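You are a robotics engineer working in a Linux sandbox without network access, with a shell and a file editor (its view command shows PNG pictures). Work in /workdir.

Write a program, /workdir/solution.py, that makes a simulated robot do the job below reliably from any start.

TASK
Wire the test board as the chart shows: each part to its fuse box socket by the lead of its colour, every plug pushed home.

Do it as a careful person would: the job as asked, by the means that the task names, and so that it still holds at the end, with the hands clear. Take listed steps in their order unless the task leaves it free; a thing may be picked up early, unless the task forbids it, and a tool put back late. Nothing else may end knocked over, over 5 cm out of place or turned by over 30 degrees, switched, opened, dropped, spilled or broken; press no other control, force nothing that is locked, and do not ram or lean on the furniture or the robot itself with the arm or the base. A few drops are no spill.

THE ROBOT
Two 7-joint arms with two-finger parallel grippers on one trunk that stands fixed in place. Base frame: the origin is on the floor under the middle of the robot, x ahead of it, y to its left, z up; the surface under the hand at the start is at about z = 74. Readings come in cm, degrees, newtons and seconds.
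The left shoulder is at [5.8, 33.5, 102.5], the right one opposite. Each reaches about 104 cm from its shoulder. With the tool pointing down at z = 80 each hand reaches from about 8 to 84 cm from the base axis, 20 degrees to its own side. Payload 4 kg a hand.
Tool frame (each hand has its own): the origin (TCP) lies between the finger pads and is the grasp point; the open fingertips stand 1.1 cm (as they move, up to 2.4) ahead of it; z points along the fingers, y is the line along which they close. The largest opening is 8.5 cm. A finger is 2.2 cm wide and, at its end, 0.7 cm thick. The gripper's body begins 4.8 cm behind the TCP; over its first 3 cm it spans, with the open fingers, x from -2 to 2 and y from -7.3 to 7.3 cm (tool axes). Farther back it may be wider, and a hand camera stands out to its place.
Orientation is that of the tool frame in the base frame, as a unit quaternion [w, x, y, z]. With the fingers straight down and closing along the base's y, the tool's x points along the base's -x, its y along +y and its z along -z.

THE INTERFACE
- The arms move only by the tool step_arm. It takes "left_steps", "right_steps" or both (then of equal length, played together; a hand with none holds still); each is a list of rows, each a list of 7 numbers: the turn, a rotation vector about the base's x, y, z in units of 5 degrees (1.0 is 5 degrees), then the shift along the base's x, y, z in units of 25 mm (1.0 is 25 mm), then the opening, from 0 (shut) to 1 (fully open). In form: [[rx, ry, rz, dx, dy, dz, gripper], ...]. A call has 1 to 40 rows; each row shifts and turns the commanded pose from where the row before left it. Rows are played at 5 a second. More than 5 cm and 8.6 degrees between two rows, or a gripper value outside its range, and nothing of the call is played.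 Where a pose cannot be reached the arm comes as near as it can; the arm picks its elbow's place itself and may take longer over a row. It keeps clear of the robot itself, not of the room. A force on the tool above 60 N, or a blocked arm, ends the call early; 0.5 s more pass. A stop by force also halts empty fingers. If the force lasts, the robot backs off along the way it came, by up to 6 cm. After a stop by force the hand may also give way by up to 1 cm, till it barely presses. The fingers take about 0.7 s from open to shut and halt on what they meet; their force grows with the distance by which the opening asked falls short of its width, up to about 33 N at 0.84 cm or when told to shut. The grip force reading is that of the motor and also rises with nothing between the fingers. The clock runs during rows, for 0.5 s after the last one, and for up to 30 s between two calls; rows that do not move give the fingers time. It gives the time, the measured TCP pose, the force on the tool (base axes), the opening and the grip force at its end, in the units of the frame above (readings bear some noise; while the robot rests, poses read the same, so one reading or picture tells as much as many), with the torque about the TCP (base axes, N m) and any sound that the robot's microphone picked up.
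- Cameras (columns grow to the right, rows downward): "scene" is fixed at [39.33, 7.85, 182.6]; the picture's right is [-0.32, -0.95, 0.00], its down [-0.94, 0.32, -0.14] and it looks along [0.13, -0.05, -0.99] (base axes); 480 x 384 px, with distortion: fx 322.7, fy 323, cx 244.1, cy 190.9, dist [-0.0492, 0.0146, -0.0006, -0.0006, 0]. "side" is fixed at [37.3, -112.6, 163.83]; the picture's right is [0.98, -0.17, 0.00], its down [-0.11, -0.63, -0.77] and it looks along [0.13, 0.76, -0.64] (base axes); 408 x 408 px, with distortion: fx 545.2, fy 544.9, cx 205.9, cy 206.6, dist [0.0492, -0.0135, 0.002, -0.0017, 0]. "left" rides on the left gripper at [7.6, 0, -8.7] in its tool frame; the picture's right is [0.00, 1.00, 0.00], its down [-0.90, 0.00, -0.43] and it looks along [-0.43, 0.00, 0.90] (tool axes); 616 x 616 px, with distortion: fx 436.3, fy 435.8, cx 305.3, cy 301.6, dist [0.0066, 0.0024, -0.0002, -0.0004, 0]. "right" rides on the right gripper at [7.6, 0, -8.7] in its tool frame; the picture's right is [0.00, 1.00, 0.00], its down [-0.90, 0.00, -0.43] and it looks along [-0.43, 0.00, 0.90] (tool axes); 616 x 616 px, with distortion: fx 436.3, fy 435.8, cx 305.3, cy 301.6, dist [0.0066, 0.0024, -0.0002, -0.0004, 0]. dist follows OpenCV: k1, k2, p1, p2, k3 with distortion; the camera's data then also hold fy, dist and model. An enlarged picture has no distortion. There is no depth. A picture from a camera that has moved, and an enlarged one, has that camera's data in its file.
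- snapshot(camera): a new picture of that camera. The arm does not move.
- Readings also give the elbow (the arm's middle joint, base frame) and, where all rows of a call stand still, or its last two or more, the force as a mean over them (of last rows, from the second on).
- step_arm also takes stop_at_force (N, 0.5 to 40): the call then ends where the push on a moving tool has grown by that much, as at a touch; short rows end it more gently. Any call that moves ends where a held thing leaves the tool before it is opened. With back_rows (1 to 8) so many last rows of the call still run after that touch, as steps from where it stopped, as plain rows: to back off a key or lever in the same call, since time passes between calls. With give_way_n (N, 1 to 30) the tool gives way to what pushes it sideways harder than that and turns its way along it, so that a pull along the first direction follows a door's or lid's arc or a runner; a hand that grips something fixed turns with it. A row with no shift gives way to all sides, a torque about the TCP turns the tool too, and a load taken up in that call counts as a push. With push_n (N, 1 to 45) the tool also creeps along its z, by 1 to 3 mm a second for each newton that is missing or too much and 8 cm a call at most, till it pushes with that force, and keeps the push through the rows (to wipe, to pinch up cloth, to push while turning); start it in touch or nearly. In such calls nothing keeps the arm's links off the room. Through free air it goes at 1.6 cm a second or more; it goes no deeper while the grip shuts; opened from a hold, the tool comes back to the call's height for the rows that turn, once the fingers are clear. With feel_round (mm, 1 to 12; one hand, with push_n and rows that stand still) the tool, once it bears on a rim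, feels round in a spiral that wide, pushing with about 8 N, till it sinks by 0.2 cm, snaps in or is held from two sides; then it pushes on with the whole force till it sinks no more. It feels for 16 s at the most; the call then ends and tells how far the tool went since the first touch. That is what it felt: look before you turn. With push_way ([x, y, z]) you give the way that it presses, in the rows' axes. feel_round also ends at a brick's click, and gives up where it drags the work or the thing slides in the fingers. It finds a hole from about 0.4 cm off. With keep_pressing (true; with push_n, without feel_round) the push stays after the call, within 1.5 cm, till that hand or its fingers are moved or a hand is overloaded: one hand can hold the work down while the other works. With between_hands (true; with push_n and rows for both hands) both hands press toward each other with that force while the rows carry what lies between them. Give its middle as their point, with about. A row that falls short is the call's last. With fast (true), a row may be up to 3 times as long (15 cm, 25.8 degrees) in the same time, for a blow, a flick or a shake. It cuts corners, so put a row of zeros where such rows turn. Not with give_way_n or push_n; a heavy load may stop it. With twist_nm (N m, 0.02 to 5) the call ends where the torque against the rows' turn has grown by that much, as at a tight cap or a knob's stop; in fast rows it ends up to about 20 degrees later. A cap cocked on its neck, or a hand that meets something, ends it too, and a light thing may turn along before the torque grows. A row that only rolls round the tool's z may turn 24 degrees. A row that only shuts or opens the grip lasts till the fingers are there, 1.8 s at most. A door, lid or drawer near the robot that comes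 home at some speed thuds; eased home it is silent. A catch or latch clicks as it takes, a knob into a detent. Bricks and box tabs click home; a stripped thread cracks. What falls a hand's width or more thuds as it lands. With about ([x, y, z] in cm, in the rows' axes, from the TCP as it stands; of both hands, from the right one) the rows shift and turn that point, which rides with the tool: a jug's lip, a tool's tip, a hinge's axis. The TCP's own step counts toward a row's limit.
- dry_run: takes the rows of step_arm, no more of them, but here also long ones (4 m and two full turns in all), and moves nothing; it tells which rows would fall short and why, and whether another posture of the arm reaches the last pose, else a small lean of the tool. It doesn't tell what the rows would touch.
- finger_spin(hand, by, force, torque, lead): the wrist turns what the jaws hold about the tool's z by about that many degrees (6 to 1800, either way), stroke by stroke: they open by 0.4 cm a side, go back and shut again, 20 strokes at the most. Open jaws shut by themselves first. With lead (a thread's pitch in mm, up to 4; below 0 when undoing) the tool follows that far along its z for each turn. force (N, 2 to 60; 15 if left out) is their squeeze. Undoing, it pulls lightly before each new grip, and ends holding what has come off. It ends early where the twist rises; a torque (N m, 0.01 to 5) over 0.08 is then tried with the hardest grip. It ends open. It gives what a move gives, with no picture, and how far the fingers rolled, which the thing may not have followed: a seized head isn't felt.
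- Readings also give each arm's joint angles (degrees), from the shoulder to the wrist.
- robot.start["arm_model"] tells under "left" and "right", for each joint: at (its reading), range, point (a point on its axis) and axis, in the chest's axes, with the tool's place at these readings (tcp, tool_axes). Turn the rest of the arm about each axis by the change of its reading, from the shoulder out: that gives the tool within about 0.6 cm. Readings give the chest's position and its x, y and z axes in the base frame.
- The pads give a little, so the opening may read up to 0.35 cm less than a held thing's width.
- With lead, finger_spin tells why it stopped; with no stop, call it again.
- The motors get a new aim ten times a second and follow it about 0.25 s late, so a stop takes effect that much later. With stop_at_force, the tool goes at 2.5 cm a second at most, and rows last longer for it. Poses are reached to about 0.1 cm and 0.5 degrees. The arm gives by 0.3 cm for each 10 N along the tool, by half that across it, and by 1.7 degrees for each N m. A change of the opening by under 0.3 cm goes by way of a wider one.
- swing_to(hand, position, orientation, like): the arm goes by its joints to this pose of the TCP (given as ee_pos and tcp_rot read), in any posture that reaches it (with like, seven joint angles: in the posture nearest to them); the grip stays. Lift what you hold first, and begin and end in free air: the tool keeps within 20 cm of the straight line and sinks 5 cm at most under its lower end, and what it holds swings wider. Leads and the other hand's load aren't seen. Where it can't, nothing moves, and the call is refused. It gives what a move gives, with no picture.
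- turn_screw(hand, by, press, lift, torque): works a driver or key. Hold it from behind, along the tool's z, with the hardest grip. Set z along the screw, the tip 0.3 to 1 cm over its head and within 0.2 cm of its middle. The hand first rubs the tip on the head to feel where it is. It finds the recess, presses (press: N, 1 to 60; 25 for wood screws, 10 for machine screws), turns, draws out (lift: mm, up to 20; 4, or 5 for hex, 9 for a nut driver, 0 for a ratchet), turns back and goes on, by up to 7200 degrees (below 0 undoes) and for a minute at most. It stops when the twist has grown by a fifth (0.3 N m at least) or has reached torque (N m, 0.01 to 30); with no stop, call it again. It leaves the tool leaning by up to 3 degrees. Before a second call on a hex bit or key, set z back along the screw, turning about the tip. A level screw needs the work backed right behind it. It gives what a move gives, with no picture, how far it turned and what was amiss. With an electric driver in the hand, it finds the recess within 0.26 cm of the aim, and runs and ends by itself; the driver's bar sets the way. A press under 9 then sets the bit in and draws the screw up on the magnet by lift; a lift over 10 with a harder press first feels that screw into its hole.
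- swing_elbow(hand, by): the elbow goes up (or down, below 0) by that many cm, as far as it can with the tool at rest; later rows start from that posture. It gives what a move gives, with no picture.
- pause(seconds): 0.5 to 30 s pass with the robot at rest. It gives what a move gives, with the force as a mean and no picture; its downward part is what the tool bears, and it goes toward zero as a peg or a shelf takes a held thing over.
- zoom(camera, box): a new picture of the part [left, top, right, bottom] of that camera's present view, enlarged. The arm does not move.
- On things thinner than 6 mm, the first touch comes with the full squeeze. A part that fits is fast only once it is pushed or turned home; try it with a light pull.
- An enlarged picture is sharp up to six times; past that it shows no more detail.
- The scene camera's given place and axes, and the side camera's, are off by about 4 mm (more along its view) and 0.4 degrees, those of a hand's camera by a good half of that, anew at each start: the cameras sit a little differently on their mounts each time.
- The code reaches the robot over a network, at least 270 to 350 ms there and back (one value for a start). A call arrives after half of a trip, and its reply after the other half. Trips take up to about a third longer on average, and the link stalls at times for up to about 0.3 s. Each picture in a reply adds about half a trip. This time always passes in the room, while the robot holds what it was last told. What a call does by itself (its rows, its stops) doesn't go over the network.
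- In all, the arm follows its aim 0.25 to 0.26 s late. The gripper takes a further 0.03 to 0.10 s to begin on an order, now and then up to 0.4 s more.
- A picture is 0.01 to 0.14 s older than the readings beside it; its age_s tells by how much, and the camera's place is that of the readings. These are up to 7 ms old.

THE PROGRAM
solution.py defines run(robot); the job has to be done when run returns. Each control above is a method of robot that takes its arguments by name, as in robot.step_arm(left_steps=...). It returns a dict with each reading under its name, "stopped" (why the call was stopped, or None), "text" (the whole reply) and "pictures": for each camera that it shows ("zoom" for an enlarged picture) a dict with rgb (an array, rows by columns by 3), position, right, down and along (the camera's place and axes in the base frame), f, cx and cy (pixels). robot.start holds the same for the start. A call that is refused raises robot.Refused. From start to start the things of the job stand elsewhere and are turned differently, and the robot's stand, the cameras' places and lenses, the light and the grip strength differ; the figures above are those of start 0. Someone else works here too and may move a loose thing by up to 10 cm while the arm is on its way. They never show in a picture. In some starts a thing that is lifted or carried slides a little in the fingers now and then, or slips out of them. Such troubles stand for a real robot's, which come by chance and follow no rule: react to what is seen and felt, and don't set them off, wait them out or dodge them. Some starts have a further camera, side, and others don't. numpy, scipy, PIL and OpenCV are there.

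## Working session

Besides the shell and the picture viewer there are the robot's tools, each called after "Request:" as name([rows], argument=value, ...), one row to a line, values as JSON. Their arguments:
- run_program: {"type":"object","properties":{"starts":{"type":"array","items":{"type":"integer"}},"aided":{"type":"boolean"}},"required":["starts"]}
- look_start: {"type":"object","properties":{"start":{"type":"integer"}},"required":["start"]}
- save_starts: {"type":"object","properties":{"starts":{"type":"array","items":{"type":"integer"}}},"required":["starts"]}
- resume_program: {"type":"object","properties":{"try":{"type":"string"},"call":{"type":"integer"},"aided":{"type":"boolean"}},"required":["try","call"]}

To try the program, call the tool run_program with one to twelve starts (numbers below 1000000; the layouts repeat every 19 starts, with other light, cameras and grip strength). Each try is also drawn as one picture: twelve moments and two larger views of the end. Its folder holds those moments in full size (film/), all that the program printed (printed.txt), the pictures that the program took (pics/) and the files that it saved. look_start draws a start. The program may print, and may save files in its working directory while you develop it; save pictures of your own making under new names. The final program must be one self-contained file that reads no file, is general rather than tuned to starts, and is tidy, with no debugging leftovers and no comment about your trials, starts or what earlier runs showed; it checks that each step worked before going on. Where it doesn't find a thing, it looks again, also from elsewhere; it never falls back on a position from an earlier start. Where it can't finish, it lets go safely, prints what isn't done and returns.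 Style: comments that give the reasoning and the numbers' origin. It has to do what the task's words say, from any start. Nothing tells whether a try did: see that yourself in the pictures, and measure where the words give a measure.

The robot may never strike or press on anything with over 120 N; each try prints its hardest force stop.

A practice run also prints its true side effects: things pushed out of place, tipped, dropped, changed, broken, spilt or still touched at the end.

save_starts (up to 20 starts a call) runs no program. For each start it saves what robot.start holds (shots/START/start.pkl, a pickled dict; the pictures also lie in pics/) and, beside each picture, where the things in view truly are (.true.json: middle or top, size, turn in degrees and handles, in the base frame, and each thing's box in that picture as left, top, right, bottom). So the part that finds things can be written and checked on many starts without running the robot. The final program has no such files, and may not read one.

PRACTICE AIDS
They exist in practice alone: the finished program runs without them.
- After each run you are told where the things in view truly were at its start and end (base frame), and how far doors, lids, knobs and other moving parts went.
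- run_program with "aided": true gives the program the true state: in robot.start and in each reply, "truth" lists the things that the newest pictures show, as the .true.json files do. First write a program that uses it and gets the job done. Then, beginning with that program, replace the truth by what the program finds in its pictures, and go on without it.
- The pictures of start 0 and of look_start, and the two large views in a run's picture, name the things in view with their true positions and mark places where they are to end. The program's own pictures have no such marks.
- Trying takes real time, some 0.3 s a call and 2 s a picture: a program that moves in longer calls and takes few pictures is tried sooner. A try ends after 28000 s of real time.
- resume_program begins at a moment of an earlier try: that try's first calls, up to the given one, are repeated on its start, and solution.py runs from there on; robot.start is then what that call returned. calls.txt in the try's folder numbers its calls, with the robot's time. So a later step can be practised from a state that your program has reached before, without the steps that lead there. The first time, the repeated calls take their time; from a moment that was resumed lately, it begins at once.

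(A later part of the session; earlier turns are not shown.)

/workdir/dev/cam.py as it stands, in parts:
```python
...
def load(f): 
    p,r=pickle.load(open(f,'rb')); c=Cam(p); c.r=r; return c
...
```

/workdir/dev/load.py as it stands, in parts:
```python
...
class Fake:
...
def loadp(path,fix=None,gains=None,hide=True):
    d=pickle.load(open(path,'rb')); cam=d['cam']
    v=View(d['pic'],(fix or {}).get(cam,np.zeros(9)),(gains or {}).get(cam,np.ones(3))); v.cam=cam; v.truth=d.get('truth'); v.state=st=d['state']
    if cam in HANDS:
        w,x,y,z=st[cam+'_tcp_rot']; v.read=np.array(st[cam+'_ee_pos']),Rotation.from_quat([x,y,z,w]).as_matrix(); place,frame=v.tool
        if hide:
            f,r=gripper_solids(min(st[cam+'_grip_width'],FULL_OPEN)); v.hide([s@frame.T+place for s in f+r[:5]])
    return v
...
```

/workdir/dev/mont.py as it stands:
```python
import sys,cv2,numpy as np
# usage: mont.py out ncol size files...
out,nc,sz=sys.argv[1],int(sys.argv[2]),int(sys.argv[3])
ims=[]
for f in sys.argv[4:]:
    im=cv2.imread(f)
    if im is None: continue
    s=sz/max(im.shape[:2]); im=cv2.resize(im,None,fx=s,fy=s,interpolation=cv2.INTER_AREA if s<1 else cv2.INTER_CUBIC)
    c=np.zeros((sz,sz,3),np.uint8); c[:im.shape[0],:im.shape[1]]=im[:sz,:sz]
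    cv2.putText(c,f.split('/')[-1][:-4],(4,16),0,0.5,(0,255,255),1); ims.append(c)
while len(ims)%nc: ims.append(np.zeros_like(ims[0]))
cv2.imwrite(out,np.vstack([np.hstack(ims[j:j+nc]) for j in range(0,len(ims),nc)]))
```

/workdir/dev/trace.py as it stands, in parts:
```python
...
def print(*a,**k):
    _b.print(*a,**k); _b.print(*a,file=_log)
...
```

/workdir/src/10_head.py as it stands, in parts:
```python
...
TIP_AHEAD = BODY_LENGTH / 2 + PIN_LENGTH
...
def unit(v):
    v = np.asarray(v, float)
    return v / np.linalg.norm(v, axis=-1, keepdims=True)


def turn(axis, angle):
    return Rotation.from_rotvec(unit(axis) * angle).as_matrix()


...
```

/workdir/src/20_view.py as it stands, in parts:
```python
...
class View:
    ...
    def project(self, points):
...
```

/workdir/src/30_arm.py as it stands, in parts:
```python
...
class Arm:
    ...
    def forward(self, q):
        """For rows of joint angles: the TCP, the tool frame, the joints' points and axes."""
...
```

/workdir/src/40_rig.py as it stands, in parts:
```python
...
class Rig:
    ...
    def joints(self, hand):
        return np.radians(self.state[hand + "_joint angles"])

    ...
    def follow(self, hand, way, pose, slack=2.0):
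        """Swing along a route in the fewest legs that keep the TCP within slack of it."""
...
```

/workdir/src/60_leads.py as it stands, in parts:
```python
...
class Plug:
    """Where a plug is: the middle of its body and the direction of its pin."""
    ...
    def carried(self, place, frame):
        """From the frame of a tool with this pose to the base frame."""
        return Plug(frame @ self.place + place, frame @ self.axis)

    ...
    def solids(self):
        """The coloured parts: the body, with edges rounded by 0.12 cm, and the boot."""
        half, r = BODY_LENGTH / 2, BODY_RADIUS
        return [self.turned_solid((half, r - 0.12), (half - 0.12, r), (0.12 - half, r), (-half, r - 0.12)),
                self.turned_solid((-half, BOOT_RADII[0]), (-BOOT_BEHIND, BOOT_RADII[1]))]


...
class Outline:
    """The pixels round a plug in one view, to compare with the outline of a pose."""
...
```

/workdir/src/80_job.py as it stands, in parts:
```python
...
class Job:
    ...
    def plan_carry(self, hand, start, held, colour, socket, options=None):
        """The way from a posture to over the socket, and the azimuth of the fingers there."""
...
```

View /workdir/v/lay.png

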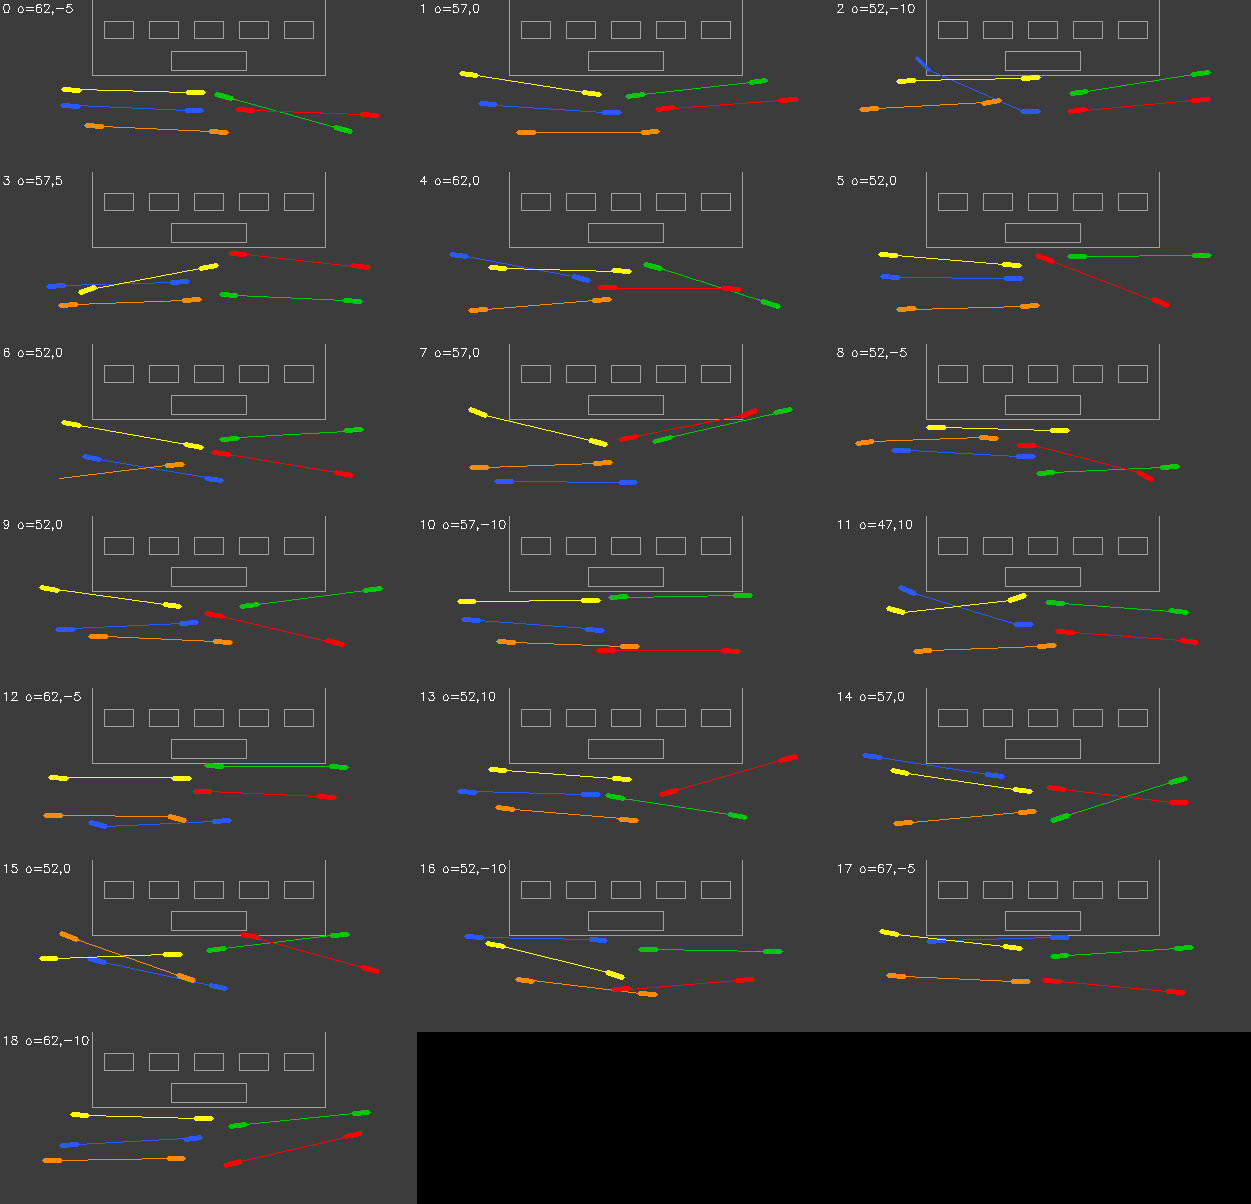

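```bash
cd /workdir && cat >> dev/load.py <<'EOF'

def loadck(path):
    def build(o):
        if isinstance(o,tuple) and len(o)==2 and isinstance(o[0],str) and o[0][:1]=='@':
            c=globals()[o[0][1:]]; x=c.__new__(c); x.__dict__=build(o[1]); return x
        if isinstance(o,dict): return {k:build(v) for k,v in o.items()}
        if isinstance(o,list): return [build(v) for v in o]
        return o
    j,start,what=pickle.load(open(path,'rb')); job=build(j); job.board=job.rig.board; job.rig.robot=Fake(start); job.rig.robot.st.update(job.rig.state)
    return job,what
def checkpoint(*a): pass
EOF
cat > v/t1.py <<'EOF'
exec(open('dev/load.py').read())
job,what=loadck('runs/010_start0/ck078.pkl'); rig=job.rig
v=loadp('runs/010_start0/p087.pkl'); rig.state.update(v.state)
held=Plug(np.array([0.71,0,4.08])-TIP_AHEAD*unit([.57,0,.82]),[.57,0,.82])
way,az=job.plan_carry('right',rig.joints('right'),held,'yellow',2)
arm=rig.arms['right']
print(np.degrees(arm.limits).T)
tcp,tool,pts,_=arm.forward(way)
for i in range(0,33,4): print(np.degrees(way[i]).round(),tcp[i],pts[i,3],pts[i,5])
rig.follow('right',way,None)
print(arm.lengths)
EOF
python3 v/t1.py; python3 dev/mont.py v/m.png 2 640 $(ls runs/010_start0/pics/*zoom*.png | sed -n '5p') runs/010_start0/film/*11* 2>&1 | tail -1; ls runs/010_start0/pics runs/010_start0/film | tr '\n' ' '
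```

```text
[[-175. -126. -175.    2. -175. -117. -175.]
 [ 175.  126.  175.  145.  175.  117.  175.]]
[ 15.  75. -69.  67.  43.  25.  30.] [52.91 31.56 90.33] [ 45.35 -23.81 114.23] [ 52.37   6.22 108.09]
[ 10.  71. -68.  73.  48.  27.  41.] [53.85 26.88 90.47] [ 44.99 -26.85 117.05] [ 52.04   2.98 110.06]
[  6.  66. -67.  78.  53.  28.  52.] [54.78 22.2  90.62] [ 44.19 -29.6  119.82] [ 51.38  -0.05 111.86]
[  3.  62. -66.  83.  57.  29.  63.] [55.72 17.52 90.76] [ 43.01 -32.05 122.49] [ 50.48  -2.88 113.44]
[ -0.  58. -65.  88.  62.  31.  74.] [56.65 12.84 90.9 ] [ 41.54 -34.18 124.99] [ 49.4   -5.51 114.75]
[ -4.  55. -64.  92.  67.  32.  85.] [57.58  8.17 91.05] [ 39.88 -36.01 127.26] [ 48.24  -7.97 115.75]
[ -7.  51. -63.  96.  72.  33.  96.] [58.52  3.49 91.19] [ 38.12 -37.56 129.28] [ 47.08 -10.3  116.43]
[ -9.  48. -62. 100.  77.  35. 107.] [59.45 -1.19 91.34] [ 36.38 -38.88 131.  ] [ 46.02 -12.53 116.81]
[-12.  45. -61. 104.  82.  36. 118.] [60.39 -5.87 91.48] [ 34.73 -40.02 132.42] [ 45.12 -14.72 116.9 ]
   swing right [60.39 -5.87 91.48] [-12.  45. -61. 104.  82.  36. 118.]
[42.07 31.44 30.95]
runs/010_start0/film: 00_0s.png 01_16s.png 02_29s.png 03_52s.png 04_65s.png 05_84s.png 06_99s.png 07_118s.png 08_132s.png 09_165s.png 10_185s.png 11_204s.png  runs/010_start0/pics: 000_left.json 000_left.png 000_right.json 000_right.png 000_scene.json 000_scene.png 000_side.json 000_side.png 004_scene.json 004_scene.png 007_left.json 007_left.png 009_left.json 009_left.png 012_left.json 012_left.png 015_left.json 015_left.png 021_right.json 021_right.png 023_right.json 023_right.png 026_right.json 026_right.png 029_right.json 029_right.png 033_right.json 033_right.png 036_right.json 036_right.png 038_right.json 038_right.png 041_right.json 041_right.png 047_left.json 047_left.png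 052_left.json 052_left.png 054_left.json 054_left.png 060_zoom.json 060_zoom.png 066_zoom.json 066_zoom.png 076_left.json 076_left.png 080_right.json 080_right.png 082_right.json 082_right.png 088_zoom.json 088_zoom.png 094_zoom.json 094_zoom.png 101_scene.json 101_scene.png 102_zoom.json 102_zoom.png 104_right.json 104_right.png 107_right.json 107_right.png 112_zoom.json 112_zoom.png 
```

```bash
cd /workdir && python3 dev/mont.py v/m.png 3 500 runs/010_start0/pics/102_zoom.png runs/010_start0/pics/080_right.png runs/010_start0/pics/094_zoom.png; ls -la runs/010_start1/film | head -20
```

```text
total 2788
drwxr-xr-x 2 agent agent   4096 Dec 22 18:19 .
drwxr-xr-x 4 agent agent   4096 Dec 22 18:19 ..
-rw-r--r-- 1 agent agent 258970 Jan  1  1970 00_0s.png
-rw-r--r-- 1 agent agent 229331 Jan  1  1970 01_18s.png
-rw-r--r-- 1 agent agent 232600 Jan  1  1970 02_25s.png
-rw-r--r-- 1 agent agent 232545 Jan  1  1970 03_45s.png
-rw-r--r-- 1 agent agent 231246 Jan  1  1970 04_58s.png
-rw-r--r-- 1 agent agent 230186 Jan  1  1970 05_73s.png
-rw-r--r-- 1 agent agent 230355 Jan  1  1970 06_85s.png
-rw-r--r-- 1 agent agent 229740 Jan  1  1970 07_102s.png
-rw-r--r-- 1 agent agent 232393 Jan  1  1970 08_118s.png
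-rw-r--r-- 1 agent agent 230954 Jan  1  1970 09_142s.png
-rw-r--r-- 1 agent agent 231275 Jan  1  1970 10_161s.png
-rw-r--r-- 1 agent agent 253344 Jan  1  1970 11_179s.png
```

View /workdir/v/m.png

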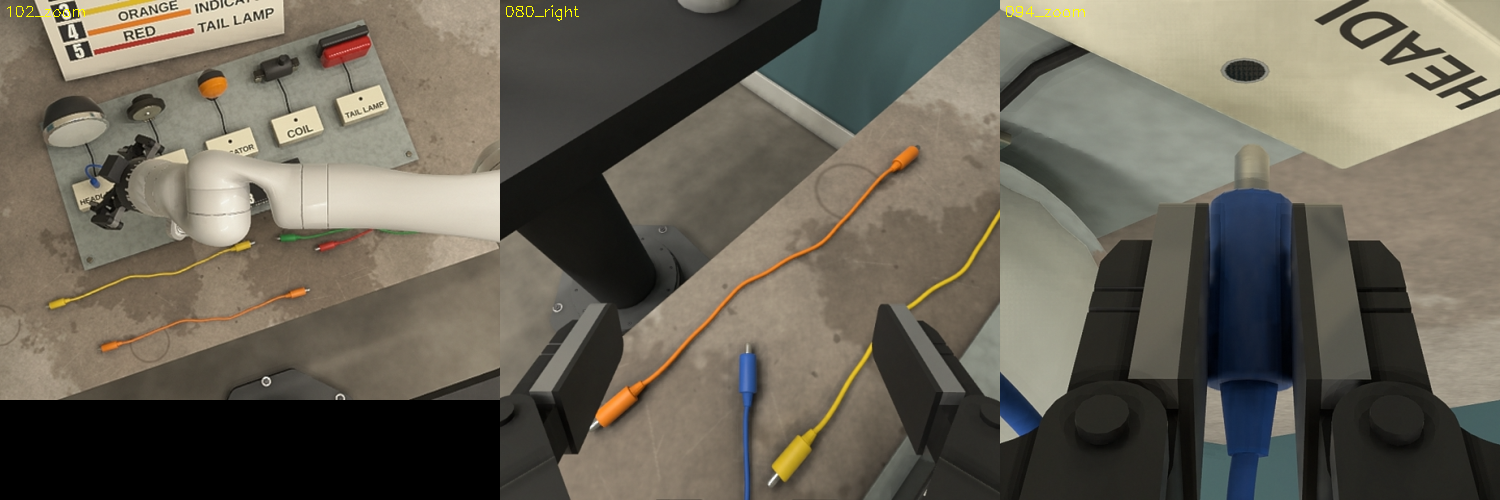

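```bash
cd /workdir && cat > v/t2.py <<'EOF'
exec(open('dev/load.py').read())
def fit_held(view, colour, held):
    def pose(v):
        return Plug(held.place + v[0] * held.axis + v[1] * np.cross([0, 1, 0], held.axis) + [0, v[2], 0],
                    turn([0, 1, 0], v[3]) @ held.axis).carried(*view.tool)
    def misses(v):
        return np.r_[v / [1.0, 1, 0.3, 0.5, 0.1], outline.misses(pose(v), v[4]) / 0.05]
    lane = np.array([[x, y, z] for x, z in ((6, 9), (-7, -3)) for y in (-0.5, 0.5)])
    view.hidden[:] = 255
    cv2.fillConvexPoly(view.hidden, cv2.convexHull(
        view.project(lane @ view.tool[1].T + view.tool[0]).round().astype(np.int32)), 0)
    outline = Outline(view, colour, pose(np.zeros(5)), margin=0.5)
    r = least_squares(lambda w: misses(w-1), np.ones(5), x_scale=0.1, max_nfev=20, ftol=1e-5)
    return r.x-1, np.sqrt(np.diag(np.linalg.inv(r.jac.T@r.jac))), pose(r.x-1)
ims=[]
for run,ck,ps,colour,tips in (('010_start0','ck078',(44,49,66,71,87),('blue',)*4+('yellow',),[(.78,4.12)]*2+[(.81,4.1)]*2+[(.71,4.08)]),('010_start1','ck060',(50,55),('blue',)*2,[(.8,4.03)]*2),('010_start3','ck061',(51,56),('red',)*2,[(.66,4.19)]*2)):
    job,_=loadck(f'runs/{run}/{ck}.pkl'); rig=job.rig
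    for p,c,t in zip(ps,colour,tips):
        v=loadp(f'runs/{run}/p{p:03d}.pkl',rig.fix,rig.gains)
        ax=unit([.574,0,.819]); held=Plug(np.array([t[0],0,t[1]])-TIP_AHEAD*ax,ax)
        t0=time.time(); x,sd,pl=fit_held(v,c,held); print(run,p,x.round(3),sd,'%.1fs'%(time.time()-t0))
        im=v.rgb.copy()
        for s in pl.solids(): cv2.polylines(im,[cv2.convexHull(v.project(s).round().astype(np.int32))],True,(255,255,255),1)
        ims.append(im[120:616,220:400])
cv2.imwrite('v/m.png',np.hstack(ims)[...,::-1])
EOF
python3 v/t2.py
```

```text
010_start0 44 [ 0.15 -0.17  0.01  0.02  0.01] [0.16 0.43 0.02 0.21 0.03] 0.1s
010_start0 49 [ 0.08 -0.01  0.    0.   -0.  ] [0.16 0.43 0.02 0.21 0.03] 0.1s
010_start0 66 [ 0.03  0.17 -0.02 -0.06 -0.01] [0.16 0.5  0.01 0.23 0.03] 0.1s
010_start0 71 [ 0.06 -0.03 -0.02  0.05 -0.  ] [0.13 0.37 0.01 0.17 0.03] 0.1s
010_start0 87 [ 0.02  0.1  -0.01 -0.   -0.  ] [0.14 0.42 0.01 0.22 0.03] 0.1s
010_start1 50 [ 0.08 -0.19  0.02 -0.03  0.01] [0.17 0.5  0.01 0.23 0.03] 0.1s
010_start1 55 [ 0.12 -0.27  0.02  0.14  0.01] [0.16 0.42 0.01 0.16 0.03] 0.1s
010_start3 51 [ 0.23 -0.45 -0.04 -0.03  0.01] [0.16 0.49 0.01 0.22 0.03] 0.1s
010_start3 56 [ 0.04 -0.03 -0.03  0.03 -0.01] [0.14 0.41 0.01 0.19 0.03] 0.1s
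```

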